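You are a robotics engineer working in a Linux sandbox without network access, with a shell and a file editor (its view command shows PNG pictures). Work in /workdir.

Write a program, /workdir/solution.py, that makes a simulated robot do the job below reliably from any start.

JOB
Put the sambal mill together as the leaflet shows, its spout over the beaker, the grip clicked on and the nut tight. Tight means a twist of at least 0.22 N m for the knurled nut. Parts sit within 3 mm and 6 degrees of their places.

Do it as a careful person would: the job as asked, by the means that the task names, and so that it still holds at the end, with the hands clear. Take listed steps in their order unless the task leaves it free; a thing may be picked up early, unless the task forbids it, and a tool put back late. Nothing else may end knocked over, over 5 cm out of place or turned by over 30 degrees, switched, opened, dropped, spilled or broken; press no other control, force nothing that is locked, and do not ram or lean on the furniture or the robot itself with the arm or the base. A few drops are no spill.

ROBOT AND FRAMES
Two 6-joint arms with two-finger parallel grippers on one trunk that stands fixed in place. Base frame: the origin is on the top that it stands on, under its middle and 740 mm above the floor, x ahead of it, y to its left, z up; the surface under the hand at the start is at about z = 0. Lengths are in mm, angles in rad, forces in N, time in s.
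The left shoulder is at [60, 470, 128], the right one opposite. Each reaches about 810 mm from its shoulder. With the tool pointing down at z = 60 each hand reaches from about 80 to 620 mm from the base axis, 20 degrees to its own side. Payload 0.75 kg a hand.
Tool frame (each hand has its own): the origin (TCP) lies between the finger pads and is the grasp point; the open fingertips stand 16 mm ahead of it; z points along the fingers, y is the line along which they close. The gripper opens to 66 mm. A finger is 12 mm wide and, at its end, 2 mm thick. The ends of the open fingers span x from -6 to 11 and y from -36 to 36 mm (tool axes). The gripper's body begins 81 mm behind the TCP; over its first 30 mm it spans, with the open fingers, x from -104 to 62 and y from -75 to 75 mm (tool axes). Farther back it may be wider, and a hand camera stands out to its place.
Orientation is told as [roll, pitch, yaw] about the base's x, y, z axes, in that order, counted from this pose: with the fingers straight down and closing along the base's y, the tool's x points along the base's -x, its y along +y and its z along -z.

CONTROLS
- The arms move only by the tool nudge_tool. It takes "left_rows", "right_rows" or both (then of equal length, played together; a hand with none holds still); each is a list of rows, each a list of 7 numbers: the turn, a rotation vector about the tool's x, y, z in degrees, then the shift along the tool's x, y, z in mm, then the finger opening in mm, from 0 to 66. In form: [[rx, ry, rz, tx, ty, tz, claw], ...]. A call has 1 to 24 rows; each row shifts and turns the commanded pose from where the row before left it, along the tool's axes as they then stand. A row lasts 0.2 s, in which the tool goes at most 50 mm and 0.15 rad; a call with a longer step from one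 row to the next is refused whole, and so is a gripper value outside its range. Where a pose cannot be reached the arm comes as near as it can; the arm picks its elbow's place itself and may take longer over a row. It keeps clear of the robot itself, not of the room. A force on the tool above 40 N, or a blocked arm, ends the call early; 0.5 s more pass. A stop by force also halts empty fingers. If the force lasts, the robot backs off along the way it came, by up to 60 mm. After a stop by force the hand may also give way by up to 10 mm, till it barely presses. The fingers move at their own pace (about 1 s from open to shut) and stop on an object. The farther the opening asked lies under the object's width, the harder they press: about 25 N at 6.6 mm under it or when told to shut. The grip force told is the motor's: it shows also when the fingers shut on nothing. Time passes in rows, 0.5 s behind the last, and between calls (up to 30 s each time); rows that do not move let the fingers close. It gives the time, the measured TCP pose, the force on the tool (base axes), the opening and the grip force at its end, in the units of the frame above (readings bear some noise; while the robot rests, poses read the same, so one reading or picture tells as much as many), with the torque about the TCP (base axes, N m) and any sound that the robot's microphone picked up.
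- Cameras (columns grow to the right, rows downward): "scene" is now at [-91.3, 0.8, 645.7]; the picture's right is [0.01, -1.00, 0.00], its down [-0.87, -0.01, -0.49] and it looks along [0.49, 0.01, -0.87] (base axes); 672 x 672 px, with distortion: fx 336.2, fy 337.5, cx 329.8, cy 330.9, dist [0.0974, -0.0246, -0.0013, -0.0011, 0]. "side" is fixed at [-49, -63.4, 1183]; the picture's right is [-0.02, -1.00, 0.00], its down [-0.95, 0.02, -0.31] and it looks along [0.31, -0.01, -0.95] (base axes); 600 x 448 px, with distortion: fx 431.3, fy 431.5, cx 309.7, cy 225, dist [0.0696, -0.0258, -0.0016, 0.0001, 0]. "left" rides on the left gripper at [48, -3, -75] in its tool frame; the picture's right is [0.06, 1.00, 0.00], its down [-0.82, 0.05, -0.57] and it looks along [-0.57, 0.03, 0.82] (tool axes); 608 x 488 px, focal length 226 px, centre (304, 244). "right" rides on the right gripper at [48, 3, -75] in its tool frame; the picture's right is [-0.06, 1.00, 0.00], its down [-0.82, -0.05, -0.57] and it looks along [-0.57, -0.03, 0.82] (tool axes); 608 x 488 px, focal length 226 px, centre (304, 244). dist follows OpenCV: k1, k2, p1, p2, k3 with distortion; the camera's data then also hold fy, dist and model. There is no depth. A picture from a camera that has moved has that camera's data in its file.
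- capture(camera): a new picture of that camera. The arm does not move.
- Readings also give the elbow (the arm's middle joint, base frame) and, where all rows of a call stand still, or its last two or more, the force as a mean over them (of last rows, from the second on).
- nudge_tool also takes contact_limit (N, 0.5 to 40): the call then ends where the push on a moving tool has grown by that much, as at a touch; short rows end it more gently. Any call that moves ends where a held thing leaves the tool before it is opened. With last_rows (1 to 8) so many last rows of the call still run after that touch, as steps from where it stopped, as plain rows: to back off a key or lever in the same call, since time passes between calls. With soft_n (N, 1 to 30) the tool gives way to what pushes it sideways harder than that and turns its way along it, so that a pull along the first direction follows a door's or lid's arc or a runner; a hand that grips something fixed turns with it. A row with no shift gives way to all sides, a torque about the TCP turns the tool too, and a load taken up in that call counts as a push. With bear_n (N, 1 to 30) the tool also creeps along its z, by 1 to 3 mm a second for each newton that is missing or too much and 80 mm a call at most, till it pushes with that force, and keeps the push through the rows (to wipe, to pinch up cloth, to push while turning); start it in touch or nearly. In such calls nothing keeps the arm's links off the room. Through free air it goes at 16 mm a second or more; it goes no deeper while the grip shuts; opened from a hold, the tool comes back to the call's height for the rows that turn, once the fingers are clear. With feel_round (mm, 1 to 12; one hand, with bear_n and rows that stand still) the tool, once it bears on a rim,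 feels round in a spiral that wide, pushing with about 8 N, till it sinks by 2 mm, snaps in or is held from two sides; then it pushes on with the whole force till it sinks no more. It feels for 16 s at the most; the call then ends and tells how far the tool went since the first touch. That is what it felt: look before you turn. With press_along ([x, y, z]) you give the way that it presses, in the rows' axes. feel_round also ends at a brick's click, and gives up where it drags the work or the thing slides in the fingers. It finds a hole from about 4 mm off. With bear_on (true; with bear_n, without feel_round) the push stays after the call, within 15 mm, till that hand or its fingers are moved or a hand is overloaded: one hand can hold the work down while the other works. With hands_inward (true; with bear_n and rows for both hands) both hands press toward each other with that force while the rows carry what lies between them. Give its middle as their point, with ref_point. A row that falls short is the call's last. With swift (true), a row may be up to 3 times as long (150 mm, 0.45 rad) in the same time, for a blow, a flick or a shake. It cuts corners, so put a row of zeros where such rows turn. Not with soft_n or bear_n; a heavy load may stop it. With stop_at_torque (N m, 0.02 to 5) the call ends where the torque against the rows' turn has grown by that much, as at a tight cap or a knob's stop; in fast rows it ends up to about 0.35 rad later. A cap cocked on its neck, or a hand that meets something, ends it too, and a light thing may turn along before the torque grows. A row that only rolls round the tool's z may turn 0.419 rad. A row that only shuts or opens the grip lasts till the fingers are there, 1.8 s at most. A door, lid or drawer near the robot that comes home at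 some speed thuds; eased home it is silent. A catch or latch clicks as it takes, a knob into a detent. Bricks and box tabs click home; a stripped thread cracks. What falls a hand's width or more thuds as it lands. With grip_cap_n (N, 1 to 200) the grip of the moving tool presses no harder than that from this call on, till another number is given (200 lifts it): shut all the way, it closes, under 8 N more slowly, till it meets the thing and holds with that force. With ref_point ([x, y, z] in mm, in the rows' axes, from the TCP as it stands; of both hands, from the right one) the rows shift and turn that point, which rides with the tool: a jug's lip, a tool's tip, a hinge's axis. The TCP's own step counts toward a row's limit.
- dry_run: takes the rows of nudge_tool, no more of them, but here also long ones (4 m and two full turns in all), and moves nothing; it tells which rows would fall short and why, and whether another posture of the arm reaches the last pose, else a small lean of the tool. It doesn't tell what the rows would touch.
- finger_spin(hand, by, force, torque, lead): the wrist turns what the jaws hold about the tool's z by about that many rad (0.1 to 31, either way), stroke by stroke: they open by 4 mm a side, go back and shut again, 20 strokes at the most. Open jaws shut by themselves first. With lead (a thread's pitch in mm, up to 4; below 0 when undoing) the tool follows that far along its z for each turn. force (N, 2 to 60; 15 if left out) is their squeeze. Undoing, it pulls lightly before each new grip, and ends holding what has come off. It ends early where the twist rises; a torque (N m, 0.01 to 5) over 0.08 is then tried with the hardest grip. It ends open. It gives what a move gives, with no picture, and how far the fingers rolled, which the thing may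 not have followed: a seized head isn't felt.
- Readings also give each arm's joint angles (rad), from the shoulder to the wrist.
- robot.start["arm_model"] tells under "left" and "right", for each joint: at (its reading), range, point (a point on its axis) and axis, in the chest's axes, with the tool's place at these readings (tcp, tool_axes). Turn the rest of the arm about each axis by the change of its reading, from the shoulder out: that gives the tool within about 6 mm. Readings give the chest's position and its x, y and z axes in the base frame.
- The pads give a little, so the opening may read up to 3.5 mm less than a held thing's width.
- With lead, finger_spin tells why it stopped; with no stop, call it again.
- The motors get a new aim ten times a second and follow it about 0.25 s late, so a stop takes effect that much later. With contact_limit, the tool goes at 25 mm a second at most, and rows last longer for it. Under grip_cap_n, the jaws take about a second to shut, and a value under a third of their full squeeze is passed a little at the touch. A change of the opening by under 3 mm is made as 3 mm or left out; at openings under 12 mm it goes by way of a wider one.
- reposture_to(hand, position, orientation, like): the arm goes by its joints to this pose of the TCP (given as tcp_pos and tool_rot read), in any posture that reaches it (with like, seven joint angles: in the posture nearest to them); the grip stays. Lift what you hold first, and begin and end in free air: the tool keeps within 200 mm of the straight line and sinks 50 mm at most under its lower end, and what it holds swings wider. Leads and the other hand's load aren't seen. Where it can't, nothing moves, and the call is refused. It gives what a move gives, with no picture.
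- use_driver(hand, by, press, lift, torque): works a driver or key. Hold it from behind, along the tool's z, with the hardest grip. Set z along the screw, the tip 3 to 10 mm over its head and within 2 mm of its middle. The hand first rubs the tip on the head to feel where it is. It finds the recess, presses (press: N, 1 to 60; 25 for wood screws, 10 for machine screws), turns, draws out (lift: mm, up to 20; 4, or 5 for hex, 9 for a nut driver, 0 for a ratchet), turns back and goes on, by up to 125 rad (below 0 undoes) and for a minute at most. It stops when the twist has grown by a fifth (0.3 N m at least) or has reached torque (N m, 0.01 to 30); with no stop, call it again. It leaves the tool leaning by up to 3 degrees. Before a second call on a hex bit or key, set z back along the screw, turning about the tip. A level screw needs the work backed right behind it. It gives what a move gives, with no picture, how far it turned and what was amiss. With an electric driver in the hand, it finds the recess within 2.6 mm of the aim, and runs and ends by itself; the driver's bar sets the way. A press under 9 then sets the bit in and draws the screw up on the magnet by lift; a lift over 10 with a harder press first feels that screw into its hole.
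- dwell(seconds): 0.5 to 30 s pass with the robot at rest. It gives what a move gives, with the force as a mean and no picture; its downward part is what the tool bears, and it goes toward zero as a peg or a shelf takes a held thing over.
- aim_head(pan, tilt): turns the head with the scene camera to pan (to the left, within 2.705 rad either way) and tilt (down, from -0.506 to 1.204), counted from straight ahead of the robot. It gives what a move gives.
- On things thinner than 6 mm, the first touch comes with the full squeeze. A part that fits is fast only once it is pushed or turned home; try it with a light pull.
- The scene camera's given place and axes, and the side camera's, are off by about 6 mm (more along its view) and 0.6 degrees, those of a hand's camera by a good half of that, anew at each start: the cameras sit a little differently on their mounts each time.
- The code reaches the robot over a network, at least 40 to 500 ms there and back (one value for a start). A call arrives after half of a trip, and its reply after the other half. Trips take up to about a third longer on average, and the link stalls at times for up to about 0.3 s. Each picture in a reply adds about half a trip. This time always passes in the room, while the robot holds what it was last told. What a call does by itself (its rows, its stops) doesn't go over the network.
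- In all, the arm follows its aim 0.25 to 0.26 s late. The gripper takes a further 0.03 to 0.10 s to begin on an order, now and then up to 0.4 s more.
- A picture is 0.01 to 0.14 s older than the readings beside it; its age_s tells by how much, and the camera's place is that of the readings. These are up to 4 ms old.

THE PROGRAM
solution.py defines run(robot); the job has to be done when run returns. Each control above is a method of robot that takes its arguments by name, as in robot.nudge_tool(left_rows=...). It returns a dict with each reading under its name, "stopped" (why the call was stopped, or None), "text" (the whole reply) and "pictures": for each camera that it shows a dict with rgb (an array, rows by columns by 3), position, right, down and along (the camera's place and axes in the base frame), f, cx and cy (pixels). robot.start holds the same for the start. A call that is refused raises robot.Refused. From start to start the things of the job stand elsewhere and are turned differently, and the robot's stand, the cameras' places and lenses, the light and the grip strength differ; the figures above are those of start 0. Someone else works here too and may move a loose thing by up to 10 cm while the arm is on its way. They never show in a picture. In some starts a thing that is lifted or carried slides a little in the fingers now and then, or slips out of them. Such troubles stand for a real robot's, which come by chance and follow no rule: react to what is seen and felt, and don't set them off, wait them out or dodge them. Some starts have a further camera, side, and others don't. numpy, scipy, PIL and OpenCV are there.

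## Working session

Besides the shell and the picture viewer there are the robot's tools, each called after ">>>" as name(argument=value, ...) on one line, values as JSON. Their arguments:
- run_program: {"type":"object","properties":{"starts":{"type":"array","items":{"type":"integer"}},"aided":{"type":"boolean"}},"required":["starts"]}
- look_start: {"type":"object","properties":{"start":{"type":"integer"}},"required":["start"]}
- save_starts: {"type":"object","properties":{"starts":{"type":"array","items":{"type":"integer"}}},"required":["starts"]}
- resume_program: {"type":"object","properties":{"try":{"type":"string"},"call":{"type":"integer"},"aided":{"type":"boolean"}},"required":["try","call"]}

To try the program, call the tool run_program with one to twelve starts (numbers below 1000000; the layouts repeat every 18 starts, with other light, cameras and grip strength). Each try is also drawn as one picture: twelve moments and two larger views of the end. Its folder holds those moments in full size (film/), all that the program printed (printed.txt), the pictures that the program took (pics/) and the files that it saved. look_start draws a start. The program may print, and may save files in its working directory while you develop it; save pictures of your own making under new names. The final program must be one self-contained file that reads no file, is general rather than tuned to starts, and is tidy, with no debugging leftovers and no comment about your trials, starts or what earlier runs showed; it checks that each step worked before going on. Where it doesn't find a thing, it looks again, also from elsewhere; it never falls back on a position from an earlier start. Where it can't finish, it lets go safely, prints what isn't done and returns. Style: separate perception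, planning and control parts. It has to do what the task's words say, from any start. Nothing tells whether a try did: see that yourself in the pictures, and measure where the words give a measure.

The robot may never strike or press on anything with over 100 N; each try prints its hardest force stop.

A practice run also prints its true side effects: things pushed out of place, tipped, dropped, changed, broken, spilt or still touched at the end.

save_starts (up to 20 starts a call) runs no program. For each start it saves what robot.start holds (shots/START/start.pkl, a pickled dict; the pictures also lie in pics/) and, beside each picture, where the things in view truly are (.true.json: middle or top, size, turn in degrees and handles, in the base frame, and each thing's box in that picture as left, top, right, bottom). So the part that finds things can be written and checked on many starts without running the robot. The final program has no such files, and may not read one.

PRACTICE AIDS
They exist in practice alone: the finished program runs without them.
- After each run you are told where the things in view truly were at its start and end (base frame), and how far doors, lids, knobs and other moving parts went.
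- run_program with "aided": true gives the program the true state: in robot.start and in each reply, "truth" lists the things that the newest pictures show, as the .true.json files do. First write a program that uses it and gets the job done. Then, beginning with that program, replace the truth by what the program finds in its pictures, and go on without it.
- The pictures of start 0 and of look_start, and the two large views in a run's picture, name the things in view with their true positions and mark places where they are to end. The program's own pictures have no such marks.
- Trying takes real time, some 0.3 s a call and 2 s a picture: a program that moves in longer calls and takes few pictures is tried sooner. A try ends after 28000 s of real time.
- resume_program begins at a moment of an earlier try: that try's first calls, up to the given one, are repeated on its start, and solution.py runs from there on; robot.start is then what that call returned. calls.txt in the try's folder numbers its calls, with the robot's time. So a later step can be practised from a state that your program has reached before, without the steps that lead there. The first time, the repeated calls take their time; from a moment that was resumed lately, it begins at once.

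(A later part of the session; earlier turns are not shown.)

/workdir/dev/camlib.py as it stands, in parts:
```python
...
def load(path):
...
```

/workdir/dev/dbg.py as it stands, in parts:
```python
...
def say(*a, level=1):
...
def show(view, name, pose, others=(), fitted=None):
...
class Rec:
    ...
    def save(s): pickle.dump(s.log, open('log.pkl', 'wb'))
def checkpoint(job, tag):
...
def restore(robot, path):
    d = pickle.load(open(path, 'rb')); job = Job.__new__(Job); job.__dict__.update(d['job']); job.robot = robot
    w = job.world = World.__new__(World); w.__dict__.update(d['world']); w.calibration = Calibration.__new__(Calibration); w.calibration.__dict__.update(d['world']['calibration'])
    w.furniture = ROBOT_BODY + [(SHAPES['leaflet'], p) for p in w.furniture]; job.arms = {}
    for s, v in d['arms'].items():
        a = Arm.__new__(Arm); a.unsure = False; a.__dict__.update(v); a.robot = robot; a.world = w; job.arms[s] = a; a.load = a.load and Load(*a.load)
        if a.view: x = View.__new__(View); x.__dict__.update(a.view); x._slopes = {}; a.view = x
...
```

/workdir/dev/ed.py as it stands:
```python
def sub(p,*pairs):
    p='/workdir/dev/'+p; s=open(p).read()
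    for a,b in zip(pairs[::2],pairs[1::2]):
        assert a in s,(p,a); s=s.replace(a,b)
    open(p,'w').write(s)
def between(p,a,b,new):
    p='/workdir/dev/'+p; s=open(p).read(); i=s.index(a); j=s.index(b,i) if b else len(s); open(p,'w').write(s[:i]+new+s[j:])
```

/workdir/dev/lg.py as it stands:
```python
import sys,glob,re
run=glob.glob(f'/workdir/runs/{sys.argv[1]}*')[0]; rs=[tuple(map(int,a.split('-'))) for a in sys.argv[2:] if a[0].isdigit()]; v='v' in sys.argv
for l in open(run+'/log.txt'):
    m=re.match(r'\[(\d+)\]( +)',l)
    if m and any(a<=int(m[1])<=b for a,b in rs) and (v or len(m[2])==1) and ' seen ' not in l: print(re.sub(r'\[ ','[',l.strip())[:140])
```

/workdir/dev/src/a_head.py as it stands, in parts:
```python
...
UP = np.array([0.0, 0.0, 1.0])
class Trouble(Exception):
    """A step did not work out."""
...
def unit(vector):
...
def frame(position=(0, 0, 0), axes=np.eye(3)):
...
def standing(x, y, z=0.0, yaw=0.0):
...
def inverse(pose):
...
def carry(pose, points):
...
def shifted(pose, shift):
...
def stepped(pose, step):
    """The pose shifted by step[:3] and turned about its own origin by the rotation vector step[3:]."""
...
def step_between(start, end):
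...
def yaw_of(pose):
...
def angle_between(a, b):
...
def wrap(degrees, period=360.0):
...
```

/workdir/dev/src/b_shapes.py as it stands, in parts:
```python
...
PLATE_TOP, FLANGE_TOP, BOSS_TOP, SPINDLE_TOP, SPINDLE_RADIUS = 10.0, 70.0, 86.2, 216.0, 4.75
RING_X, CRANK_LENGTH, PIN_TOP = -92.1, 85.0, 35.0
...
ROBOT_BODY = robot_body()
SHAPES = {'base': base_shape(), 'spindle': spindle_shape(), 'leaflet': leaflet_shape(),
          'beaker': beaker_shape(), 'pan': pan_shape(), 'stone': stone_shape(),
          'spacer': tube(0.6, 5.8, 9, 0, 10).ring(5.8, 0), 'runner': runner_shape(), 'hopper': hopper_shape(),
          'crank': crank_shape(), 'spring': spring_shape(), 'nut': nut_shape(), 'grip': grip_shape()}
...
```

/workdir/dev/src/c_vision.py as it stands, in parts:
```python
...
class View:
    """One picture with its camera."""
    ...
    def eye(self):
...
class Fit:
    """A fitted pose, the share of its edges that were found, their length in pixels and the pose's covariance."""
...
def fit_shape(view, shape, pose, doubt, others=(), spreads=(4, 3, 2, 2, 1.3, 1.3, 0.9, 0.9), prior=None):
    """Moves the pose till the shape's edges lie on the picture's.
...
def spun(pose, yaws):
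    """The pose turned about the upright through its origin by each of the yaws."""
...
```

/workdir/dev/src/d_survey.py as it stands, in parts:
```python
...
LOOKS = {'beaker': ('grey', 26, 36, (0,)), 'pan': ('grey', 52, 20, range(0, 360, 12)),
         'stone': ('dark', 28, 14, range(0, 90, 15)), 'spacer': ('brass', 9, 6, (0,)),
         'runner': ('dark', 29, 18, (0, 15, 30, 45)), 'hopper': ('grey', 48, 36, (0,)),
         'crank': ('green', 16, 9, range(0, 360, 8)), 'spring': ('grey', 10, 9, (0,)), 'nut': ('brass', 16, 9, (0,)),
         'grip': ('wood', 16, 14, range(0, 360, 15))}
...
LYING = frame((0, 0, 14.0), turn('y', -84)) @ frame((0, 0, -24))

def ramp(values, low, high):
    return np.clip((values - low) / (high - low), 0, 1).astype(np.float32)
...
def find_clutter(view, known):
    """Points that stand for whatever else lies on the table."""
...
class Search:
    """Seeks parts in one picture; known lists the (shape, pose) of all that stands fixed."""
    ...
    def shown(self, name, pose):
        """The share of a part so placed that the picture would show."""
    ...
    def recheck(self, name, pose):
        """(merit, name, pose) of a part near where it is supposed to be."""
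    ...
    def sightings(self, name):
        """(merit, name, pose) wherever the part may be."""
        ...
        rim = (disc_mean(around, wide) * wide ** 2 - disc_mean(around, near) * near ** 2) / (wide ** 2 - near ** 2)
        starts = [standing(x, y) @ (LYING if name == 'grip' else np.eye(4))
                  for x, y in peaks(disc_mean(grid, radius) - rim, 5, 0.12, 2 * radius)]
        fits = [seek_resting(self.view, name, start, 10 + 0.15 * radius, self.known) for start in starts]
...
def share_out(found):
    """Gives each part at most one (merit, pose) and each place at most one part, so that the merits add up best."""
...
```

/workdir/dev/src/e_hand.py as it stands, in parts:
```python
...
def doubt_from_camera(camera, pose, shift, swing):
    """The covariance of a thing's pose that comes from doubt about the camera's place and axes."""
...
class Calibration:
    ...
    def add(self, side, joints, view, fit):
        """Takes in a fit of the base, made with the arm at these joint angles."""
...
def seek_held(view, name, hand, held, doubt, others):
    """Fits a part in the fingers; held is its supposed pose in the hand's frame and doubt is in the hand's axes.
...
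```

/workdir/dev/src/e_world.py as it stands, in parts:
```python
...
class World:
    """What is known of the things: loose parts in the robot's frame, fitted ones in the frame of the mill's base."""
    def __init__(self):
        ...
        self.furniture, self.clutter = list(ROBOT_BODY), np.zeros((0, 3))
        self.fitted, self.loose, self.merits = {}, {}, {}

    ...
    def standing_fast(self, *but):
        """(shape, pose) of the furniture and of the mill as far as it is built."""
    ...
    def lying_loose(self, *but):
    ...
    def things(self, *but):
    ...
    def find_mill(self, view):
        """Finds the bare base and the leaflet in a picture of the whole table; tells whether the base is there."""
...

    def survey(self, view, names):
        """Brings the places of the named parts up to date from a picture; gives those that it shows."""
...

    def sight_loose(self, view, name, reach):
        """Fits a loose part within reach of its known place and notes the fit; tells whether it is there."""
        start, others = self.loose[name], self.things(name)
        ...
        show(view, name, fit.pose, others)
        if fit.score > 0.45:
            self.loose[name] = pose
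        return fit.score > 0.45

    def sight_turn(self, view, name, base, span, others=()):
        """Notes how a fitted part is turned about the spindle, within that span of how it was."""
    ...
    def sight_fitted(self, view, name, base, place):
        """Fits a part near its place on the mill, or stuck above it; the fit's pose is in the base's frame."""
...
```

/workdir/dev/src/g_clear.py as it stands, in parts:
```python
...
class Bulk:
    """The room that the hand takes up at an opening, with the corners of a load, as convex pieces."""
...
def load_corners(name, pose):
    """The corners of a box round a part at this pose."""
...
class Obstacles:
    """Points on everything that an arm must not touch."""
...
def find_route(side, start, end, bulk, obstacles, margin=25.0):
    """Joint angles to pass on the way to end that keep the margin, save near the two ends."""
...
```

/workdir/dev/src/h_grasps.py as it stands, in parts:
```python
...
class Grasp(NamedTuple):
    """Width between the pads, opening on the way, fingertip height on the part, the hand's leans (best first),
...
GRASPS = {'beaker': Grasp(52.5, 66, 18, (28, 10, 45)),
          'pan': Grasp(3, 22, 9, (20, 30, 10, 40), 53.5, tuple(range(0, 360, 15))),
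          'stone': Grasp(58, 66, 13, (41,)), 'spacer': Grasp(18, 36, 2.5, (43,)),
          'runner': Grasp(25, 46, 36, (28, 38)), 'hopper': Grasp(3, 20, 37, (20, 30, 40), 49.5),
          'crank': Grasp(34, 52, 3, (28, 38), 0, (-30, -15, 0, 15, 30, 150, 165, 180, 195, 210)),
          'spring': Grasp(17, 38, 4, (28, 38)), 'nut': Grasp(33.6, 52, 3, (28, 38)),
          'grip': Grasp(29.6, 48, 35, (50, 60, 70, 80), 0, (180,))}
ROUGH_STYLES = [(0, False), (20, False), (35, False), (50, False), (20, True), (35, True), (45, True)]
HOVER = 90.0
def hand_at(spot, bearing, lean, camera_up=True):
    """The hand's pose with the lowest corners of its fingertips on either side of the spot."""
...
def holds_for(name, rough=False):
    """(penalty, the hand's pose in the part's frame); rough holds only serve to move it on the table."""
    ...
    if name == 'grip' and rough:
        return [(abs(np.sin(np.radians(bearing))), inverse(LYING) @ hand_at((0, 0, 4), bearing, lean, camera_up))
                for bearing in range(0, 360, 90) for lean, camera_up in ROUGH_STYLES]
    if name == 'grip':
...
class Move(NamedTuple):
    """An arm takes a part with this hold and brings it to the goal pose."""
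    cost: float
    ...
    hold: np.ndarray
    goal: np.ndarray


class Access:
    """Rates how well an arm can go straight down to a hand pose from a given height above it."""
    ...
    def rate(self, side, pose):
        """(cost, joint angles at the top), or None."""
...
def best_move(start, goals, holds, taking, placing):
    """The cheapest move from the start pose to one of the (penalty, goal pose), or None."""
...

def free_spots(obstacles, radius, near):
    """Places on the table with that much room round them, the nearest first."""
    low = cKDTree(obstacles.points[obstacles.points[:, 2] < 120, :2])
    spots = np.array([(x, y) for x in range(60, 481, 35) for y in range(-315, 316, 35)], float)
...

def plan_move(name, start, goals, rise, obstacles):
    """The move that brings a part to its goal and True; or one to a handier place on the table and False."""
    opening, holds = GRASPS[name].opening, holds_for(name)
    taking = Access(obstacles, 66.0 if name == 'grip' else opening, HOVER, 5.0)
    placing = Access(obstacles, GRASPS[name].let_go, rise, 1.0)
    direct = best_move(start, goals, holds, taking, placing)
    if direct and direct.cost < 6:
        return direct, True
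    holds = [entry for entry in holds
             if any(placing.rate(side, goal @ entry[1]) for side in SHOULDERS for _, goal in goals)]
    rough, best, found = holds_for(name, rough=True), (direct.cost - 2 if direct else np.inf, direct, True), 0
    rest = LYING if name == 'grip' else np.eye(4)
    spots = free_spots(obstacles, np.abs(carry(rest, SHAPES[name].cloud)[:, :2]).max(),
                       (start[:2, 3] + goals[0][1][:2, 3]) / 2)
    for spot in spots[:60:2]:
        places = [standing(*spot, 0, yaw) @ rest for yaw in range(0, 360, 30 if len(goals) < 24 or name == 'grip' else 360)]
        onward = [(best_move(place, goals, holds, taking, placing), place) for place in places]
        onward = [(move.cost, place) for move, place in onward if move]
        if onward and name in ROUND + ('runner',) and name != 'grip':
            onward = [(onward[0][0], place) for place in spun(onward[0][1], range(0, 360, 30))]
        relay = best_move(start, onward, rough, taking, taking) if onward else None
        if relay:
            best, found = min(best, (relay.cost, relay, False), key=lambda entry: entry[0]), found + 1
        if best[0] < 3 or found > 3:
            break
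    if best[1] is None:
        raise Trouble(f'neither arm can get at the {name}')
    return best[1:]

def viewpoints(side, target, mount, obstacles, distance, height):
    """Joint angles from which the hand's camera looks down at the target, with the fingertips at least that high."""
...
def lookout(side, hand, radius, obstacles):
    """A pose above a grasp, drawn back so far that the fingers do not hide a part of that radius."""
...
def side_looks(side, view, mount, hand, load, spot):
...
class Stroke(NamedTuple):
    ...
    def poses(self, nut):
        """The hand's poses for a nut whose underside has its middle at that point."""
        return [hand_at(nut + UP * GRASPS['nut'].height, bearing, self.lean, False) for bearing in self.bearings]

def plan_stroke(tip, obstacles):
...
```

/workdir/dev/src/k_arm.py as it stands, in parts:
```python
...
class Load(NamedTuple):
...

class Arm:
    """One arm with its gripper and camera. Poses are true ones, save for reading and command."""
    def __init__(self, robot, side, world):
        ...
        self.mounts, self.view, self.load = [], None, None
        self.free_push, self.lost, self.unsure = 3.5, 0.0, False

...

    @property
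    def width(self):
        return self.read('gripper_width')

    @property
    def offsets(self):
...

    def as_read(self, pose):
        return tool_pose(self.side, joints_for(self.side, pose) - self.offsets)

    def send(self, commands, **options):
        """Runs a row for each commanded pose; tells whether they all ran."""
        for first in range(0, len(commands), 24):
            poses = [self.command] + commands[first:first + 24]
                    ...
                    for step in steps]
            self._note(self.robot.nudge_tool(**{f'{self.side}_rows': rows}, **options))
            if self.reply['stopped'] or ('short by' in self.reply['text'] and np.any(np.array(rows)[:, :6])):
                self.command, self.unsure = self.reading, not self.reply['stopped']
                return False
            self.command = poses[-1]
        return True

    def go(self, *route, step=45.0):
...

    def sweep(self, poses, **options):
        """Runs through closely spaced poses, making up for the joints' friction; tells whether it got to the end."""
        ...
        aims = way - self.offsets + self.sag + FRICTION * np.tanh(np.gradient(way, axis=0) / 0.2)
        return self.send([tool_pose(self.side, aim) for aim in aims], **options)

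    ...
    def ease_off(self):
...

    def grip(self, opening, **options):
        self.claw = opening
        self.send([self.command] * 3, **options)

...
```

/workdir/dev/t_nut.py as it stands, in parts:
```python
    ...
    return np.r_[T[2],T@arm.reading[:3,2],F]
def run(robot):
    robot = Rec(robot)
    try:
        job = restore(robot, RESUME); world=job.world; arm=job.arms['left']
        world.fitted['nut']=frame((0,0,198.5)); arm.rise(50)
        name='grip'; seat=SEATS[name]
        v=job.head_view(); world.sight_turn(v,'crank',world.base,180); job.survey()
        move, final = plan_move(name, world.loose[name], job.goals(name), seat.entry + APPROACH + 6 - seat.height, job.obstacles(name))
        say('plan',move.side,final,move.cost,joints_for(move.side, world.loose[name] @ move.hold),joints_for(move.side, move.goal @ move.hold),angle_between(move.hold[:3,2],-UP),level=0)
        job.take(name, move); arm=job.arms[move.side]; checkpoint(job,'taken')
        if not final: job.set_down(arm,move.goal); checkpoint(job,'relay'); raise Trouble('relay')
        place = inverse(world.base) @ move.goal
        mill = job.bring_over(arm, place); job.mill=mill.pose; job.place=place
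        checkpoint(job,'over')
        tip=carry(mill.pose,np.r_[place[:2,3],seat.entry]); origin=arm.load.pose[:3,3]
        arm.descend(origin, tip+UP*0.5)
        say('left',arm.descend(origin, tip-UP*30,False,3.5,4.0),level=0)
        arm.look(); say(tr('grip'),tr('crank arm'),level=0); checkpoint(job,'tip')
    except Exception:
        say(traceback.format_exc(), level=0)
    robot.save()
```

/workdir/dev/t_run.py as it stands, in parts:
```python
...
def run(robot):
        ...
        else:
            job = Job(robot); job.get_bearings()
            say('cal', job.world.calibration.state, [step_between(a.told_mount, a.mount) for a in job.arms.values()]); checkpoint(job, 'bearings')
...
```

>>> resume_program(try="026_start0", call=843, aided=true)

```text
start 0: the program ran to its end; ended at 1378 s after 14 calls; force stops 0; side effects: mill knob is still touched; picture: runs/029_start0/film.png
truly, at the start (base frame, mm): steel beaker middle [452.0, 362.0, 23.0], turned 81.0 degrees; spouted catch pan middle [360.0, 222.0, 14.0], turned 98.0 degrees; grooved bed stone middle [136.0, 192.0, 11.0], turned 44.0 degrees; brass spacer middle [237.0, 312.0, 5.0], turned 137.0 degrees; runner stone middle [242.0, -116.0, 40.0], turned -6.0 degrees; mill hopper middle [394.0, -116.0, 23.0], turned 91.0 degrees; crank arm middle [367.0, -318.0, 18.0], turned -66.0 degrees; pressure spring middle [522.0, 126.0, 9.0], turned -74.0 degrees; knurled nut middle [182.0, -227.0, 8.0], turned -113.0 degrees; wooden crank grip middle [456.0, 21.0, 14.0], turned 23.0 degrees; leaflet middle [625.0, -262.0, 133.0], turned -91.0 degrees
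truly, at the end (base frame, mm): steel beaker middle [250.0, 31.0, 33.0], turned 51.0 degrees; spouted catch pan middle [328.0, 30.0, 84.0], turned -90.0 degrees; grooved bed stone middle [341.0, 30.0, 85.0], turned 90.0 degrees; runner stone middle [341.0, 30.0, 137.0], turned 10.0 degrees; mill hopper middle [340.0, 29.0, 135.0], turned 121.0 degrees; crank arm middle [328.0, -7.0, 181.0], turned -110.0 degrees; pressure spring middle [342.0, 31.0, 190.0], turned -100.0 degrees; knurled nut middle [341.0, 30.0, 206.0], turned 17.0 degrees; wooden crank grip middle [460.0, 15.0, 14.0], turned -55.0 degrees; leaflet middle [625.0, -262.0, 133.0], turned -91.0 degrees; tomato middle [586.0, 335.0, 25.0], turned -10.0 degrees; enamel plate middle [611.0, 390.0, 8.0], turned -90.0 degrees; tomato middle [636.0, 390.0, 25.0], turned -50.0 degrees; tomato middle [591.0, 450.0, 24.0], turned -90.0 degrees
[847] plan right False 5.60 [ 36.9 56.86 51.12 53.32 67.79 -95.2 ] [ 34.14 43.46 77.62 43.63 87.38 -129.51] 86.15
[857] Traceback (most recent call last):
  File "solution.py", line 1908, in run
    job.take(name, move); arm=job.arms[move.side]; checkpoint(job,'taken')
    ~~~~~~~~^^^^^^^^^^^^
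  File "solution.py", line 1707, in take
    raise Trouble(f'something is in the way of the fingers at the {name}')
<run_path>.Trouble: something is in the way of the fingers at the grip
```

```bash
cd /workdir/dev; python lg.py 029 843-857 v | cut -c1-130; python sh.py 029 843-857 size=300 cols=3 pad=25
```

```text
[846] turn crank 0.67 271.36 -2.88
[847] plan right False 5.60 [36.9 56.86 51.12 53.32 67.79 -95.2 ] [34.14 43.46 77.62 43.63 87.38 -129.51] 86.15
[849] part grip 0.70 354.25 [-2.14 0.89 1.66 0. -0. 3.3 ] [0.15 0.28 0.29]
[852] part grip 0.59 488.86 [0.54 -0.61 0.09 -0. -0. -2.52] [0.19 0.31 0.2 ]
[853]   down [1.87 -1.1 -25.26] 8.00 [-12.6 -9.4 0.5]
[854]   down [0.41 -1.66 -16.5 ] 8.00 [-11.7 -7.9 2.3]
[855]   down [-0.49 -2.67 -15.04] 5.50 [-3.3 -1. 2.3]
[856]   down [0.29 -4.85 -13.46] 6.36 [10.8 9.1 5.3]
[857]   down [0.49 -4.26 -13.4 ] 7.43 [10.4 11.3 7.6]
[857] Traceback (most recent call last):
```

View /workdir/v/a.png

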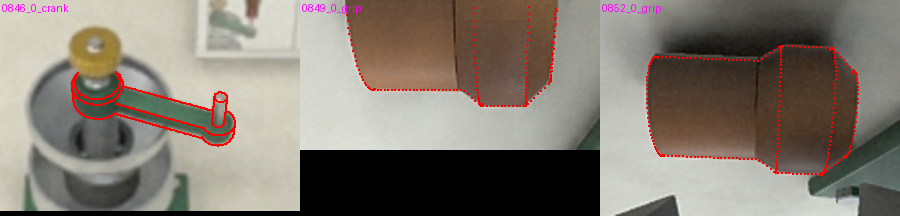

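```bash
cd /workdir/dev; cp -r src src_ctx5a; python - <<'E'
from ed import *
sub('src/h_grasps.py',"""
    @property
    def let_go(self):
        return min(self.opening, self.width + 14)
""","""
    def let_go(self, width):
        return min(self.opening, max(width, self.width) + 14.0)
""",
"Grasp(29.6, 48, 35,","Grasp(29.6, 66, 35,",
"""        return [(abs(np.sin(np.radians(bearing))), inverse(LYING) @ hand_at((0, 0, 4), bearing, lean, camera_up))
                for bearing in range(0, 360, 90) for lean, camera_up in ROUGH_STYLES]""",
"""        return [(penalty, inverse(LYING) @ hand_at((x, 0, 4), bearing + back, lean, camera_up))
                for penalty, x, bearing in ((0.0, -11, 0), (1.5, 0, 90)) for back in (0, 180)
                for lean, camera_up in ROUGH_STYLES]""",
"""    taking = Access(obstacles, 66.0 if name == 'grip' else opening, HOVER, 5.0)
    placing = Access(obstacles, GRASPS[name].let_go, rise, 1.0)
""","""    taking = Access(obstacles, opening, HOVER, 5.0)
    placing = Access(obstacles, GRASPS[name].let_go(0), rise, 1.0)
""",
"""    rest = LYING if name == 'grip' else np.eye(4)
    spots = free_spots(obstacles, np.abs(carry(rest, SHAPES[name].cloud)[:, :2]).max(),
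                       (start[:2, 3] + goals[0][1][:2, 3]) / 2)
    for spot in spots[:60:2]:
        places = [standing(*spot, 0, yaw) @ rest for yaw""","""    for spot in free_spots(name, obstacles, (start[:2, 3] + goals[0][1][:2, 3]) / 2)[:60:2]:
        places = [standing(*spot, 0, yaw) @ at_rest(name) for yaw""",
'''def free_spots(obstacles, radius, near):
    """Places on the table with that much room round them, the nearest first."""
''','''def free_spots(name, obstacles, near):
    """Places on the table with room for the part, the nearest first."""
    radius = np.abs(carry(at_rest(name), SHAPES[name].cloud)[:, :2]).max()
''',
"def viewpoints(",'''def resting_place(side, load, obstacles, near):
    """A pose on the table in which an arm can put down its load."""
    access = Access(obstacles, GRASPS[load.name].opening, HOVER, 5.0)
    for spot in free_spots(load.name, obstacles, near):
        places = [standing(*spot, 0, yaw) @ at_rest(load.name) for yaw in range(0, 360, 20)]
        rated = [(access.rate(side, place @ inverse(load.pose)), place) for place in places]
        rated = [(rating[0], place) for rating, place in rated if rating and rating[0] < 2]
        if rated:
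            return min(rated, key=lambda entry: entry[0])[1]
    raise Trouble(f'there is no place to put the {load.name} down')


def viewpoints(''',
"        return [hand_at(nut + UP * GRASPS['nut'].height,","        return [hand_at(nut + UP * 2.0,")
sub('src/d_survey.py',"def ramp(",'''def at_rest(name):
    """A part's pose on the table, before it is shifted and turned."""
    return LYING if name == 'grip' else np.eye(4)


def ramp(''',"standing(x, y) @ (LYING if name == 'grip' else np.eye(4))\n                  for","standing(x, y) @ at_rest(name)\n                  for")
sub('src/k_arm.py',"""            self._note(self.robot.nudge_tool(**{f'{self.side}_rows': rows}, **options))
            if self.reply['stopped'] or ('short by' in self.reply['text'] and np.any(np.array(rows)[:, :6])):
                self.command, self.unsure = self.reading, not self.reply['stopped']
                return False
            self.command = poses[-1]
        return True
""","""            self._note(self.robot.nudge_tool(**{f'{self.side}_rows': rows}))
            ran = not (self.reply['stopped'] or ('short by' in self.reply['text'] and np.any(np.array(rows)[:, :6])))
            self.command = poses[-1] if ran else self.reading
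            self.unsure |= not (ran or self.reply['stopped'])
            self.clicked |= 'click' in self.reply['text']
            if self.load and self.width < max(GRASPS[self.load.name].width - 6, 0.8):
                name, self.load = self.load.name, None
                raise Trouble(f'the {name} has slipped out of the fingers')
            if not ran:
                return False
        return True
""",
"def send(self, commands, **options):","def send(self, commands):",
'''        for first in range(0, len(commands), 24):''','''        commands = [pose for a, b in zip([self.command] + commands, commands) for pose in in_rows(a, b)]
        for first in range(0, len(commands), 24):''',
"def sweep(self, poses, **options):","def sweep(self, poses):","for aim in aims], **options)","for aim in aims])",
"""    def grip(self, opening, **options):
        self.claw = opening
        self.send([self.command] * 3, **options)""","""    def grip(self, opening):
        self.claw = opening
        self.send([self.command] * 3)""",
"self.free_push, self.lost, self.unsure = 3.5, 0.0, False","self.free_push, self.lost, self.unsure, self.clicked = 3.5, 0.0, False, False",
"class Arm:",'''def in_rows(start, end):
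    """Poses up to end, so close together that a row can take each step."""
    step = step_between(start, end)
    count = int(max(np.linalg.norm(step[:3]) / 49, np.linalg.norm(step[3:]) / 8.4)) + 1
    return [stepped(start, step * row / count) for row in range(1, count)] + [end]


class Arm:''')
sub('dbg.py',"a.unsure = False;","a.unsure = a.clicked = False;","job = Job.__new__(Job);","job = Job(robot);","w = job.world = World.__new__(World);","w = job.world = World();")
between('src/e_world.py',"    def survey(self","    def sight_loose",'''    def survey(self, view, names, from_afar):
        """Brings the places of the named parts up to date from a picture. From afar, a part is not believed to be
        where a close look has failed to find it."""
        search, found = Search(view, self.standing_fast() + self.lying_loose(*names)), []
        for name in names:
            if name in self.loose:
                if search.shown(name, self.loose[name]) < 0.6:
                    continue
                found.append(search.recheck(name, self.loose[name]))
                if found[-1][0] > max(0.75 * self.merits.get(name, 0.0), 0.35):
                    continue
            found += search.sightings(name)
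        found = [(merit, name, pose) for merit, name, pose in found if not (from_afar and any(
            name == other and np.linalg.norm(pose[:2, 3] - spot) < 15 for other, spot in self.missed))]
        for name, (merit, pose) in share_out(found).items():
            say('  seen', name, merit, pose[:3, 3], level=2)
            self.loose[name], self.merits[name] = pose, merit

''')
sub('src/e_world.py',"self.fitted, self.loose, self.merits = {}, {}, {}","self.fitted, self.loose, self.merits, self.missed = {}, {}, {}, []",
'''notes the fit; tells whether it is there."""''','''notes the fit."""''',
"""        if fit.score > 0.45:
            self.loose[name] = pose
        return fit.score > 0.45
""","""        if fit.score < 0.45:
            self.missed.append((name, self.loose.pop(name)[:2, 3]))
            raise Trouble(f'the {name} is not where it was')
        self.loose[name] = pose
""")
E
cat > src/m_job.py <<'E'
# ======================================================================================================
# Control: the job
# ======================================================================================================

class Seat(NamedTuple):
    """Heights of a part's underside: when it has been put on, when it comes over the spindle's or pin's tip and
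    when it meets what guides it; that guide's name, and the turn after which the part fits again (0: any)."""
    height: float
    entry: float
    tight: float
    guide: str
    period: int = 0


SEATS = {'beaker': Seat(PLATE_TOP, 15, 15, 'base'),
         'pan': Seat(FLANGE_TOP, SPINDLE_TOP, BOSS_TOP, 'base', 360),
         'stone': Seat(74, SPINDLE_TOP, BOSS_TOP, 'base', 90),
         'spacer': Seat(87, SPINDLE_TOP, SPINDLE_TOP, 'spindle'),
         'runner': Seat(97, SPINDLE_TOP, SPINDLE_TOP, 'spindle'),
         'hopper': Seat(112, SPINDLE_TOP, 118, 'runner'),
         'crank': Seat(163.3, SPINDLE_TOP, SPINDLE_TOP - 14, 'spindle', 60),
         'spring': Seat(180.5, SPINDLE_TOP, SPINDLE_TOP, 'spindle'),
         'nut': Seat(207.5, SPINDLE_TOP, SPINDLE_TOP, 'spindle'),
         'grip': Seat(173.5, 198.3, 198.3, 'crank')}
TURNS_WITH = {'crank': 'runner', 'grip': 'crank'}
WEIGHTS = {'base': {'base': 2.0}, 'spindle': {}, 'runner': {'runner': 2.0},
           'crank': {'crank': 2.0, 'base': 0.3, 'spindle': 0.3}}
SPACER_FALL, APPROACH = 13.0, 26.0
NUT_HOME, NUT_PITCH, NUT_TWIST = 198.5, 1.5, 0.22
PARKED = {'left': frame((290, 480, 320), TOOL_DOWN), 'right': frame((290, -480, 320), TOOL_DOWN)}
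SWEEP_SPOTS = ((470, 70), (120, 110), (380, 330), (160, 300))
ATTEMPTS = 6


class Job:
    """Takes the steps of the leaflet."""

    def __init__(self, robot):
        self.robot, self.world, self.head_fix, self.handled = robot, World(), np.eye(4), set()
        self.arms = {side: Arm(robot, side, self.world) for side in SHOULDERS}

    # ---- getting about -----------------------------------------------------------------------------------

    def obstacles(self, *but):
        return Obstacles(self.world.things(*but), self.world.clutter)

    def travel(self, arm, pose):
        """Takes an arm to a pose by a free way; the other arm is parked first."""
        for other in self.arms.values():
            if other is not arm:
                self.park(other)
        self.route(arm, pose)

    def route(self, arm, pose):
        bulk = Bulk(max(arm.claw, arm.width), load_corners(*arm.load) if arm.load else None)
        arm.go(*find_route(arm.side, arm.joints, joints_for(arm.side, pose), bulk, self.obstacles()))

    def park(self, arm):
        if np.linalg.norm(arm.pose[:3, 3] - PARKED[arm.side][:3, 3]) > 50:
            self.route(arm, PARKED[arm.side])

    def lift_clear(self, arm):
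        """Lifts the hand straight up till it and its load are off the table or the mill."""
        low = (arm.pose @ arm.load.pose if arm.load else shifted(arm.pose, -UP * 20))[:3, 3]
        on_mill = np.linalg.norm(low[:2] - self.world.base[:2, 3]) < 110 and low[2] > 60
        arm.rise((SPINDLE_TOP + APPROACH if on_mill else HOVER - 20) - low[2], 10.0)

    # ---- looking -----------------------------------------------------------------------------------------

    def head_view(self):
        for arm in self.arms.values():
            self.park(arm)
        view = View(self.robot.capture(camera='scene')['pictures']['scene'])
        view.pose = self.head_fix @ view.pose
        return view

    def hand_view(self, arm, target, distance):
        """A picture of the target from above by this hand's camera, or None where the arm can't get there."""
        choices = viewpoints(arm.side, target, arm.mount, self.obstacles(), distance, 262)
        if not choices:
            return None
        arm.claw = 66.0
        self.travel(arm, tool_pose(arm.side, min(choices, key=lambda joints: np.abs(joints - arm.joints).max())))
        return arm.look()

    def calibrate(self, arm):
        """Shows the base to the hand's camera from four postures that differ widely."""
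        world, visited = self.world, []
        middle = carry(world.base, (-20, 0, 60))
        choices = [joints for distance in (230, 300)
                   for joints in viewpoints(arm.side, middle, arm.mount, self.obstacles(), distance, 262)]
        while world.calibration.count(arm.side) < 4:
            if len(visited) > 8 or not choices:
                raise Trouble(f'the {arm.side} camera does not find the base')
            apart = [min(np.linalg.norm((joints - other) * (3, 3, 3, 1, 2, 0.5)) for other in visited) if visited
                     else -np.abs(joints - arm.joints).max() for joints in choices]
            visited.append(choices[int(np.argmax(apart))])
            self.travel(arm, tool_pose(arm.side, visited[-1]))
            view, rough = arm.look(), world.calibration.count(arm.side) < 2
            doubt = doubt_from_camera(view.pose, world.base, *((10, 2.5) if rough else (4, 1)))
            fit = world.sight_mill(view, world.base, doubt, 70 if rough else 18)
            if fit and fit.length > 400:
                world.calibration.add(arm.side, arm.joints, view, fit)

    def get_bearings(self):
        """Finds the base and the leaflet, and calibrates both arms and the head camera on the base."""
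        head, world = self.head_view(), self.world
        if not world.find_mill(head):
            raise Trouble('the base is not to be seen')
        seen = world.base
        for arm in self.arms.values():
            self.calibrate(arm)
        fit = fit_shape(head, world.mill(), seen, doubt_from_camera(head.pose, world.base, 7, 0.6), ROBOT_BODY,
                        prior=world.base)
        self.head_fix = world.base @ inverse(fit.pose)

    def locate(self, name):
        """Looks for a part from the head, then on the mill if it has been handled, then all over the table."""
        world, view = self.world, self.head_view()
        if name == 'grip':
            world.sight_turn(view, 'crank', world.base, 180)
        world.survey(view, [part for part in SEATS if part not in world.fitted], True)
        world.clutter = find_clutter(view, world.things())
        if name in world.loose or (name in self.handled and self.is_on_mill(name)):
            return
        for arm, sign in zip(self.arms.values(), (1, -1)):
            for x, y in SWEEP_SPOTS:
                view = self.hand_view(arm, np.array([x, sign * y, 0.0]), 330)
                if view:
                    world.survey(view, [name], False)
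                if name in world.loose:
                    return
        raise Trouble(f'the {name} is nowhere to be seen')

    def is_on_mill(self, name):
        """Looks whether a part that was lost has come to lie on the mill, and notes it if so."""
        arm = self.arms['left' if self.world.base[1, 3] > 0 else 'right']
        place = self.places(name)[0]
        view = self.hand_view(arm, carry(self.world.base @ place, UP * 10), 170)
        if view is None:
            return False
        base = self.sight_mill(arm, view).pose
        if name not in ROUND:
            self.world.fitted[name] = place
            self.world.sight_turn(view, name, base, 180)
            place = self.world.fitted.pop(name)
        return self.note_placed(view, name, base, place)

    def note_placed(self, view, name, base, place):
        """Notes a part as fitted where the picture shows it in its place, or as loose where it is stuck near it."""
        fit = self.world.sight_fitted(view, name, base, place)
        miss = step_between(place, fit.pose)
        say('PLACED', name, fit.score, miss)
        if fit.score < 0.4:
            return False
        if np.linalg.norm(miss[:2]) < 3.5 and miss[2] < 6 and np.linalg.norm(miss[3:5]) < 7:
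            self.world.fitted[name] = standing(*place[:3, 3], yaw_of(fit.pose))
        else:
            self.world.loose[name] = self.world.base @ fit.pose
        return True

    def sight_load(self, arm, view, doubt=(0.7, 0.3, 0.7, 0.7, 1.2, 0.7)):
        """Fits the part in the fingers anew."""
        name, held = arm.load
        fit = seek_held(view, name, arm.pose, held, doubt, [(self.world.mill(), self.world.base)])
        say('held', name, fit.score, fit.length, step_between(arm.pose @ held, fit.pose))
        show(view, name, fit.pose, self.world.standing_fast())
        if fit.score < 0.3:
            raise Trouble(f'the {name} does not sit in the fingers as it should')
        arm.load = Load(name, inverse(arm.pose) @ fit.pose)

    def sight_mill(self, arm, view, before=None, guide='spindle'):
        """The mill's fit as this hand sees it from here, building on a fit made close by."""
        pose = before.pose if before else self.world.base
        doubt = 2 * before.covariance + doubt_from_camera(view.pose, pose, 0.4, 0.1) if before else \
            doubt_from_camera(view.pose, pose, 2.0, 0.5)
        fit = self.world.sight_mill(view, pose, doubt, 3 if before else 8, arm.carried(), **WEIGHTS[guide])
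        return fit or Fit(pose, 0.0, 0.0, doubt)

    # ---- taking ------------------------------------------------------------------------------------------

    def places(self, name):
        """Each pose in the base's frame in which the part may be put on."""
        seat, fitted = SEATS[name], self.world.fitted
        place = frame((RING_X * (name == 'beaker'), 0, seat.height))
        if name == 'crank':
            place = standing(0, 0, seat.height, yaw_of(fitted['runner']) + 30)
        if name == 'grip':
            place = frame(carry(fitted['crank'], (CRANK_LENGTH, 0, seat.height - SEATS['crank'].height)))
        return spun(place, range(0, 360, seat.period or 15))

    def approach(self, name):
        """Plans the part's move and looks at it from above, till plan and picture agree."""
        world, seat = self.world, SEATS[name]
        fall = SPACER_FALL * (name == 'spacer')
        for _ in range(3):
            planned, goals = world.loose[name], [(0.0, shifted(world.base @ place, UP * fall)) for place in self.places(name)]
            move = plan_move(name, planned, goals, seat.entry + APPROACH + 6 - seat.height - fall, self.obstacles(name))
            say('plan', name, move.side, move.cost, move.final, joints_for(move.side, planned @ move.hold),
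                joints_for(move.side, move.goal @ move.hold))
            arm = self.arms[move.side]
            arm.claw = GRASPS[name].opening
            self.travel(arm, lookout(arm.side, planned @ move.hold, LOOKS[name][1], self.obstacles()))
            world.sight_loose(arm.look(), name, 25)
            change = step_between(planned, world.loose[name])
            if np.linalg.norm(change[:2]) < 9 and abs(change[5]) < 8:
                break
        return move

    def take(self, arm, name, hold):
        """Grasps a part with this hold and lifts it."""
        world, tips = self.world, np.array([2.75, 0, 17])
        self.route(arm, shifted(world.loose[name] @ hold, UP * 45))
        arm.reach(shifted(world.loose[name] @ hold, UP * 30))
        world.sight_loose(arm.look(), name, 5)
        pose = world.loose[name]
        target = carry(pose @ hold, tips)
        if arm.descend(tips, target) > 3:
            raise Trouble(f'something is in the way of the fingers at the {name}')
        say('at', target - carry(arm.pose, tips), step_between(arm.pose, pose @ hold)[3:])
        held = inverse(arm.pose) @ pose
        held[1, 3] = inverse(hold)[1, 3]
        arm.grip(0.0)
        say('width', arm.width, arm.read('grip_force'))
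        if arm.width < max(GRASPS[name].width - 5, 0.8):
            raise Trouble(f'the fingers missed the {name}')
        arm.load = Load(name, held)
        self.handled.add(name)
        del world.loose[name]
        self.lift_clear(arm)
        self.sight_load(arm, arm.look(), (1.5, 0.6, 1.5, 1.5, 2.5, 1.5))

    # ---- placing -----------------------------------------------------------------------------------------

    def bring_over(self, arm, place):
        """Brings the load over its place on the mill and looks at both; gives the mill's fit and the place."""
        name, seat, world, mill = arm.load.name, SEATS[arm.load.name], self.world, None

        def above(base):
            return base @ shifted(place, UP * (seat.entry + APPROACH - place[2, 3])) @ inverse(arm.load.pose)

        shifts = [np.zeros(3)]
        if seat.guide in ('spindle', 'crank'):
            shifts = side_looks(arm.side, arm.view, arm.mount, above(world.base), arm.load,
                                carry(world.base, np.r_[place[:2, 3], seat.entry]))
        for shift in shifts:
            hand = shifted(above(mill.pose if mill else world.base), shift)
            if joint_room(joints_for(arm.side, hand)) < -4:
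                raise Trouble(f'the {name} has turned too far in the fingers')
            if mill is None:
                self.travel(arm, shifted(hand, UP * 6))
            arm.reach(hand)
            view = arm.look()
            self.sight_load(arm, view)
            if name in TURNS_WITH and mill is None:
                world.sight_turn(view, TURNS_WITH[name], self.sight_mill(arm, view).pose, 30, arm.carried())
                place = min(self.places(name), key=lambda other: abs(wrap(yaw_of(other) - yaw_of(place))))
            mill = self.sight_mill(arm, view, mill, seat.guide)
        hand = above(mill.pose)
        say('over', step_between(arm.pose, hand))
        if np.linalg.norm(step_between(arm.pose, hand)[3:]) > 1.2:
            arm.reach(hand)
        arm.glide((hand - arm.pose)[:3, 3] * (1, 1, 0))
        return mill, place

    def work_down(self, arm, target, enough, push=3.5):
        """Lowers the load toward the target, wiggling it where it sticks; tells whether it came near enough."""
        origin, twist = arm.load.pose[:3, 3], 4.0 * bool(SEATS[arm.load.name].period)
        left = arm.descend(origin, target, False, push, 4.0)
        for radius in (3.5, 4.5, 5.5):
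            say('left', left - enough, arm.read('contact_force'))
            if left < enough:
                break
            arm.wiggle(origin, radius, twist)
            left = arm.descend(origin, target, False, push, 4.0)
        return left < enough

    def thread_on(self, arm, place, mill):
        """Brings the load onto what guides it; tells whether it went on."""
        seat = SEATS[arm.load.name]

        def spot(height):
            return carry(mill.pose, np.r_[place[:2, 3], height])

        if seat.entry - seat.tight > APPROACH:
            if arm.descend(arm.load.pose[:3, 3], spot(seat.tight + APPROACH), stride=14.0) > 5:
                return False
            view = arm.look()
            self.sight_load(arm, view)
            mill.covariance = mill.covariance + doubt_from_camera(view.pose, mill.pose, 0.5, 0.1)
            mill.pose = self.sight_mill(arm, view, mill, seat.guide).pose
        arm.descend(arm.load.pose[:3, 3], spot(seat.tight + 0.5))
        say('aimed', step_between(arm.pose @ arm.load.pose, mill.pose @ frame(np.r_[place[:2, 3], seat.tight], place[:3, :3])))
        depth = min(8.0, seat.tight - seat.height)
        return self.work_down(arm, spot(seat.tight - depth - 1), 1 + depth / 2)

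    def seat(self, arm, place, mill):
        """Slides the load down to its place; tells whether it is found to sit there."""
        name, origin, height = arm.load.name, arm.load.pose[:3, 3], (mill.pose @ place)[2, 3]
        bottom = np.r_[carry(arm.pose, origin)[:2], height]
        if name == 'spacer':
            return arm.descend(origin, bottom + UP * (SPACER_FALL + 3), push=8.0, stride=14.0) < 8
        arm.descend(origin, bottom + UP * (16 if name == 'crank' else 4), push=8.0, stride=14.0)
        self.work_down(arm, bottom - UP * 5, 7.5, 3.5 if GRASPS[name].wall else 5.0)
        if name != 'spring':
            self.sight_load(arm, arm.look(), (1.5, 0.5, 1.5, 2, 3, 1.5))
        pose = arm.pose @ arm.load.pose
        arm.ease_off()
        say('SEAT', name, step_between(mill.pose @ place, pose))
        return abs(pose[2, 3] - height) < (6 if name == 'pan' else 3.5) and angle_between(pose[:3, 2], UP) < 6

    def let_go(self, arm):
        """Opens the fingers and lifts the hand off."""
        opening, arm.load = GRASPS[arm.load.name].let_go(arm.width), None
        arm.grip(opening)
        self.lift_clear(arm)

    def put(self, arm, goal):
        """Fits the load to the mill and looks whether it has stayed in place."""
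        name, world = arm.load.name, self.world
        place = min(self.places(name), key=lambda other: abs(wrap(yaw_of(world.base @ other) - yaw_of(goal))))
        for _ in range(3):
            mill, place = self.bring_over(arm, place)
            if self.thread_on(arm, place, mill) and self.seat(arm, place, mill):
                break
            self.lift_clear(arm)
        else:
            raise Trouble(f'the {name} does not go on')
        place = world.fitted[name] = standing(*place[:3, 3], yaw_of(inverse(mill.pose) @ arm.pose @ arm.load.pose))
        self.let_go(arm)
        back = shifted(arm.pose, -unit(arm.pose[:3, 2] * (1, 1, 0)) * 45)
        if joint_room(joints_for(arm.side, back)) > 0:
            self.route(arm, back)
        view = arm.look()
        base = self.sight_mill(arm, view).pose
        del world.fitted[name]
        self.note_placed(view, name, base, place)

    def set_down(self, arm, goal):
        """Puts the load on the table."""
        name, held = arm.load
        self.travel(arm, shifted(goal @ inverse(held), UP * (HOVER - 20)))
        arm.descend(held[:3, 3], goal[:3, 3] + UP * 3, stride=14.0)
        arm.descend(held[:3, 3], goal[:3, 3] - UP * 8, False)
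        arm.ease_off()
        self.world.loose[name] = goal
        self.let_go(arm)

    # ---- the steps ---------------------------------------------------------------------------------------

    def fit(self, name):
        """Puts a part on the mill, if need be by way of a handier place on the table."""
        for _ in range(3):
            if name not in self.world.fitted:
                self.locate(name)
            if name not in self.world.fitted:
                move = self.approach(name)
                arm = self.arms[move.side]
                self.take(arm, name, move.hold)
                (self.put if move.final else self.set_down)(arm, move.goal)
        if name not in self.world.fitted:
            raise Trouble(f'the {name} does not stay in its place')

    def turn_nut(self, arm, poses, resistance):
        """One stroke. Gives the torque read at every second pose; where that has outgrown the resistance of the
        freely running nut, the stroke goes on for about a fifth of a turn only."""
        arm.reach(poses[0])
        arm.grip(0.0)
        if abs(arm.width - GRASPS['nut'].width) > 4:
            raise Trouble('the fingers missed the nut')
        torques = []
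        for first in range(0, len(poses) - 3, 3):
            ran = arm.sweep(poses[first:first + 4])
            torques.append(arm.read('torque')[2])
            if not ran or sum(np.greater(torques, resistance[:len(torques)] + 0.12)) > 3:
                break
        arm.grip(GRASPS['nut'].let_go(0))
        arm.sweep(poses[first + 3::-1])
        return np.array(torques)

    def tighten(self):
        """Screws the nut down and turns on till the fingers have slipped on it in several strokes."""
        world = self.world
        stroke = plan_stroke(carry(world.base, UP * SPINDLE_TOP), self.obstacles('nut'))
        arm, height = self.arms[stroke.side], world.fitted['nut'][2, 3]
        poses = stroke.poses(carry(world.base, UP * (height + 40)))
        arm.claw = GRASPS['nut'].let_go(0)
        self.travel(arm, poses[len(poses) // 2])
        base = self.sight_mill(arm, arm.look()).pose
        self.route(arm, stroke.poses(carry(base, UP * (height + 25)))[0])
        sweep = (len(poses) - 1) // 3 * 22.5
        free, twists = [], []
        for _ in range(int(1.5 * (SEATS['nut'].height - NUT_HOME) / NUT_PITCH * 360 / sweep) + 8):
            resistance = np.median(free, 0) if len(free) > 2 else np.full(len(poses), np.inf)
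            torques = self.turn_nut(arm, stroke.poses(carry(base, UP * height)), resistance)
            growth = torques - resistance[:len(torques)]
            say('stroke', height, torques, growth)
            if np.sort(growth)[-2:].mean() > 0.15:
                twists.append(growth.max())
            elif len(torques) == (len(poses) - 1) // 3 and not twists:
                free.append(torques)
            height = NUT_HOME if twists else max(height - NUT_PITCH * sweep / 360, NUT_HOME)
            world.fitted['nut'] = frame(UP * height)
            if sum(twist > NUT_TWIST + 0.03 for twist in twists) >= 4 or len(twists) >= 9:
                break
        self.lift_clear(arm)
        self.nut_twist = max(twists, default=0.0)
        say('TWIST', np.array(twists), level=0)

    def recover(self):
        """Puts down what the hands hold and lifts them clear."""
        for arm in self.arms.values():
            if not arm.load and arm.claw < arm.width + 3:
                arm.grip(min(arm.width + 14, 66.0))
            self.lift_clear(arm)
            if arm.load:
                self.set_down(arm, resting_place(arm.side, arm.load, self.obstacles(), arm.pose[:2, 3]))

    def persist(self, step, *arguments):
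        """Takes a step, starting over where it does not work out."""
        for attempt in range(ATTEMPTS):
            try:
                if attempt:
                    self.recover()
                return step(*arguments)
            except (Trouble, self.robot.Refused) as trouble:
                say('TROUBLE', trouble, level=0)
                last = trouble
        raise Trouble(last)
E
python - <<'E'
from ed import *
sub('src/k_arm.py',"    def as_read(self",'''    def carried(self):
        """(shape, pose) of what the hand holds."""
        return [(SHAPES[self.load.name], self.pose @ self.load.pose)] if self.load else []

    def as_read(self''')
sub('src/h_grasps.py','''"""An arm takes a part with this hold and brings it to the goal pose."""''','''"""An arm takes a part with this hold and brings it to the goal pose: its final one, or one on the table."""''',
"    goal: np.ndarray\n","    goal: np.ndarray\n    final: bool = True\n")
between('src/h_grasps.py',"def plan_move","def resting_place",'''def plan_move(name, start, goals, rise, obstacles):
    """The move that brings a part to one of its goals or, where that is awkward, to a handier place on the table."""
    holds = holds_for(name)
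    taking = Access(obstacles, GRASPS[name].opening, HOVER, 5.0)
    placing = Access(obstacles, GRASPS[name].let_go(0), rise, 1.0)
    direct = best_move(start, goals, holds, taking, placing)
    if direct and direct.cost < 6:
        return direct
    holds = [entry for entry in holds
             if any(placing.rate(side, goal @ entry[1]) for side in SHOULDERS for _, goal in goals)]
    moves = [direct._replace(cost=direct.cost - 2)] if direct else []
    any_yaw = len(goals) > 12 and name != 'grip'
    for spot in free_spots(name, obstacles, (start[:2, 3] + goals[0][1][:2, 3]) / 2)[:60:2]:
        places = spun(standing(*spot) @ at_rest(name), range(0, 360, 30))
        onward = [best_move(place, goals, holds, taking, placing) for place in places[:1 if any_yaw else None]]
        onward = [(move.cost, place) for move, place in zip(onward * len(places), places) if move]
        relay = best_move(start, onward, holds_for(name, rough=True), taking, taking) if onward else None
        if relay:
            moves.append(relay._replace(final=False))
            if relay.cost < 3 or len(moves) > 4:
                break
    if not moves:
        raise Trouble(f'neither arm can get at the {name}')
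    return min(moves, key=lambda move: move.cost)


''')
between('t_nut.py',"def run",None,'''def run(robot):
    robot = Rec(robot)
    try:
        job = restore(robot, RESUME); world=job.world; arm=job.arms['left']
        world.fitted['nut']=frame((0,0,198.5)); arm.rise(50)
        name='grip'; seat=SEATS[name]
        for _ in range(2):
            job.locate(name); move=job.approach(name); arm=job.arms[move.side]; job.take(arm,name,move.hold)
            if move.final: break
            job.set_down(arm,move.goal); checkpoint(job,'relay')
        checkpoint(job,'taken')
        mill,place = job.bring_over(arm, inverse(world.base) @ move.goal); job.mill=mill.pose; job.place=place
        checkpoint(job,'over')
        tip=carry(mill.pose,np.r_[place[:2,3],seat.entry]); origin=arm.load.pose[:3,3]
        arm.descend(origin, tip+UP*0.5)
        say('left',arm.descend(origin, tip-UP*30,False,3.5,4.0),level=0)
        arm.look(); say(tr('grip'),tr('crank arm'),level=0); checkpoint(job,'tip')
    except Exception:
        say(traceback.format_exc(), level=0)
    robot.save()
''')
E
./build.sh 026_start0/ck_s17.pkl "" t_nut.py
```

```text
(no output)
```

>>> resume_program(try="026_start0", call=843, aided=true)

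```text
start 0: the program ran to its end; ended at 1353 s after 0 calls; force stops 0; side effects: none; picture: runs/030_start0/film.png
truly, at the start (base frame, mm): steel beaker middle [452.0, 362.0, 23.0], turned 81.0 degrees; spouted catch pan middle [360.0, 222.0, 14.0], turned 98.0 degrees; grooved bed stone middle [136.0, 192.0, 11.0], turned 44.0 degrees; brass spacer middle [237.0, 312.0, 5.0], turned 137.0 degrees; runner stone middle [242.0, -116.0, 40.0], turned -6.0 degrees; mill hopper middle [394.0, -116.0, 23.0], turned 91.0 degrees; crank arm middle [367.0, -318.0, 18.0], turned -66.0 degrees; pressure spring middle [522.0, 126.0, 9.0], turned -74.0 degrees; knurled nut middle [182.0, -227.0, 8.0], turned -113.0 degrees; wooden crank grip middle [456.0, 21.0, 14.0], turned 23.0 degrees; leaflet middle [625.0, -262.0, 133.0], turned -91.0 degrees
truly, at the end (base frame, mm): steel beaker middle [250.0, 31.0, 33.0], turned 51.0 degrees; spouted catch pan middle [328.0, 30.0, 84.0], turned -90.0 degrees; grooved bed stone middle [341.0, 30.0, 85.0], turned 90.0 degrees; runner stone middle [341.0, 30.0, 137.0], turned 10.0 degrees; mill hopper middle [340.0, 29.0, 135.0], turned 121.0 degrees; crank arm middle [328.0, -7.0, 181.0], turned -110.0 degrees; pressure spring middle [342.0, 31.0, 190.0], turned -100.0 degrees; knurled nut middle [341.0, 30.0, 206.0], turned 17.0 degrees; wooden crank grip middle [456.0, 21.0, 14.0], turned 23.0 degrees; leaflet middle [625.0, -262.0, 133.0], turned -91.0 degrees; tomato middle [586.0, 335.0, 25.0], turned -10.0 degrees
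[0] Traceback (most recent call last):
  File "solution.py", line 2083, in run
    job = restore(robot, RESUME); world=job.world; arm=job.arms['left']
  File "solution.py", line 2064, in restore
    d = pickle.load(open(path, 'rb')); job = Job(robot); job.__dict__.update(d['job']); job.robot = robot
                                             ~~~^^^^^^^
  File "solution.py", line 1634, in __init__
    self.arms = {side: Arm(robot, side, self.world) for side in SHOULDERS}
                       ~~~^^^^^^^^^^^^^^^^^^^^^^^^^
  File "solution.py", line 1414, in __init__
    self.told_mount = self.mount = inverse(self.reading) @ View(robot.start['pictures'][side]).pose
                                                                ~~~~~~~~~~~~~~~~~~~~~~~^^^^^^
KeyError: 'left'
```

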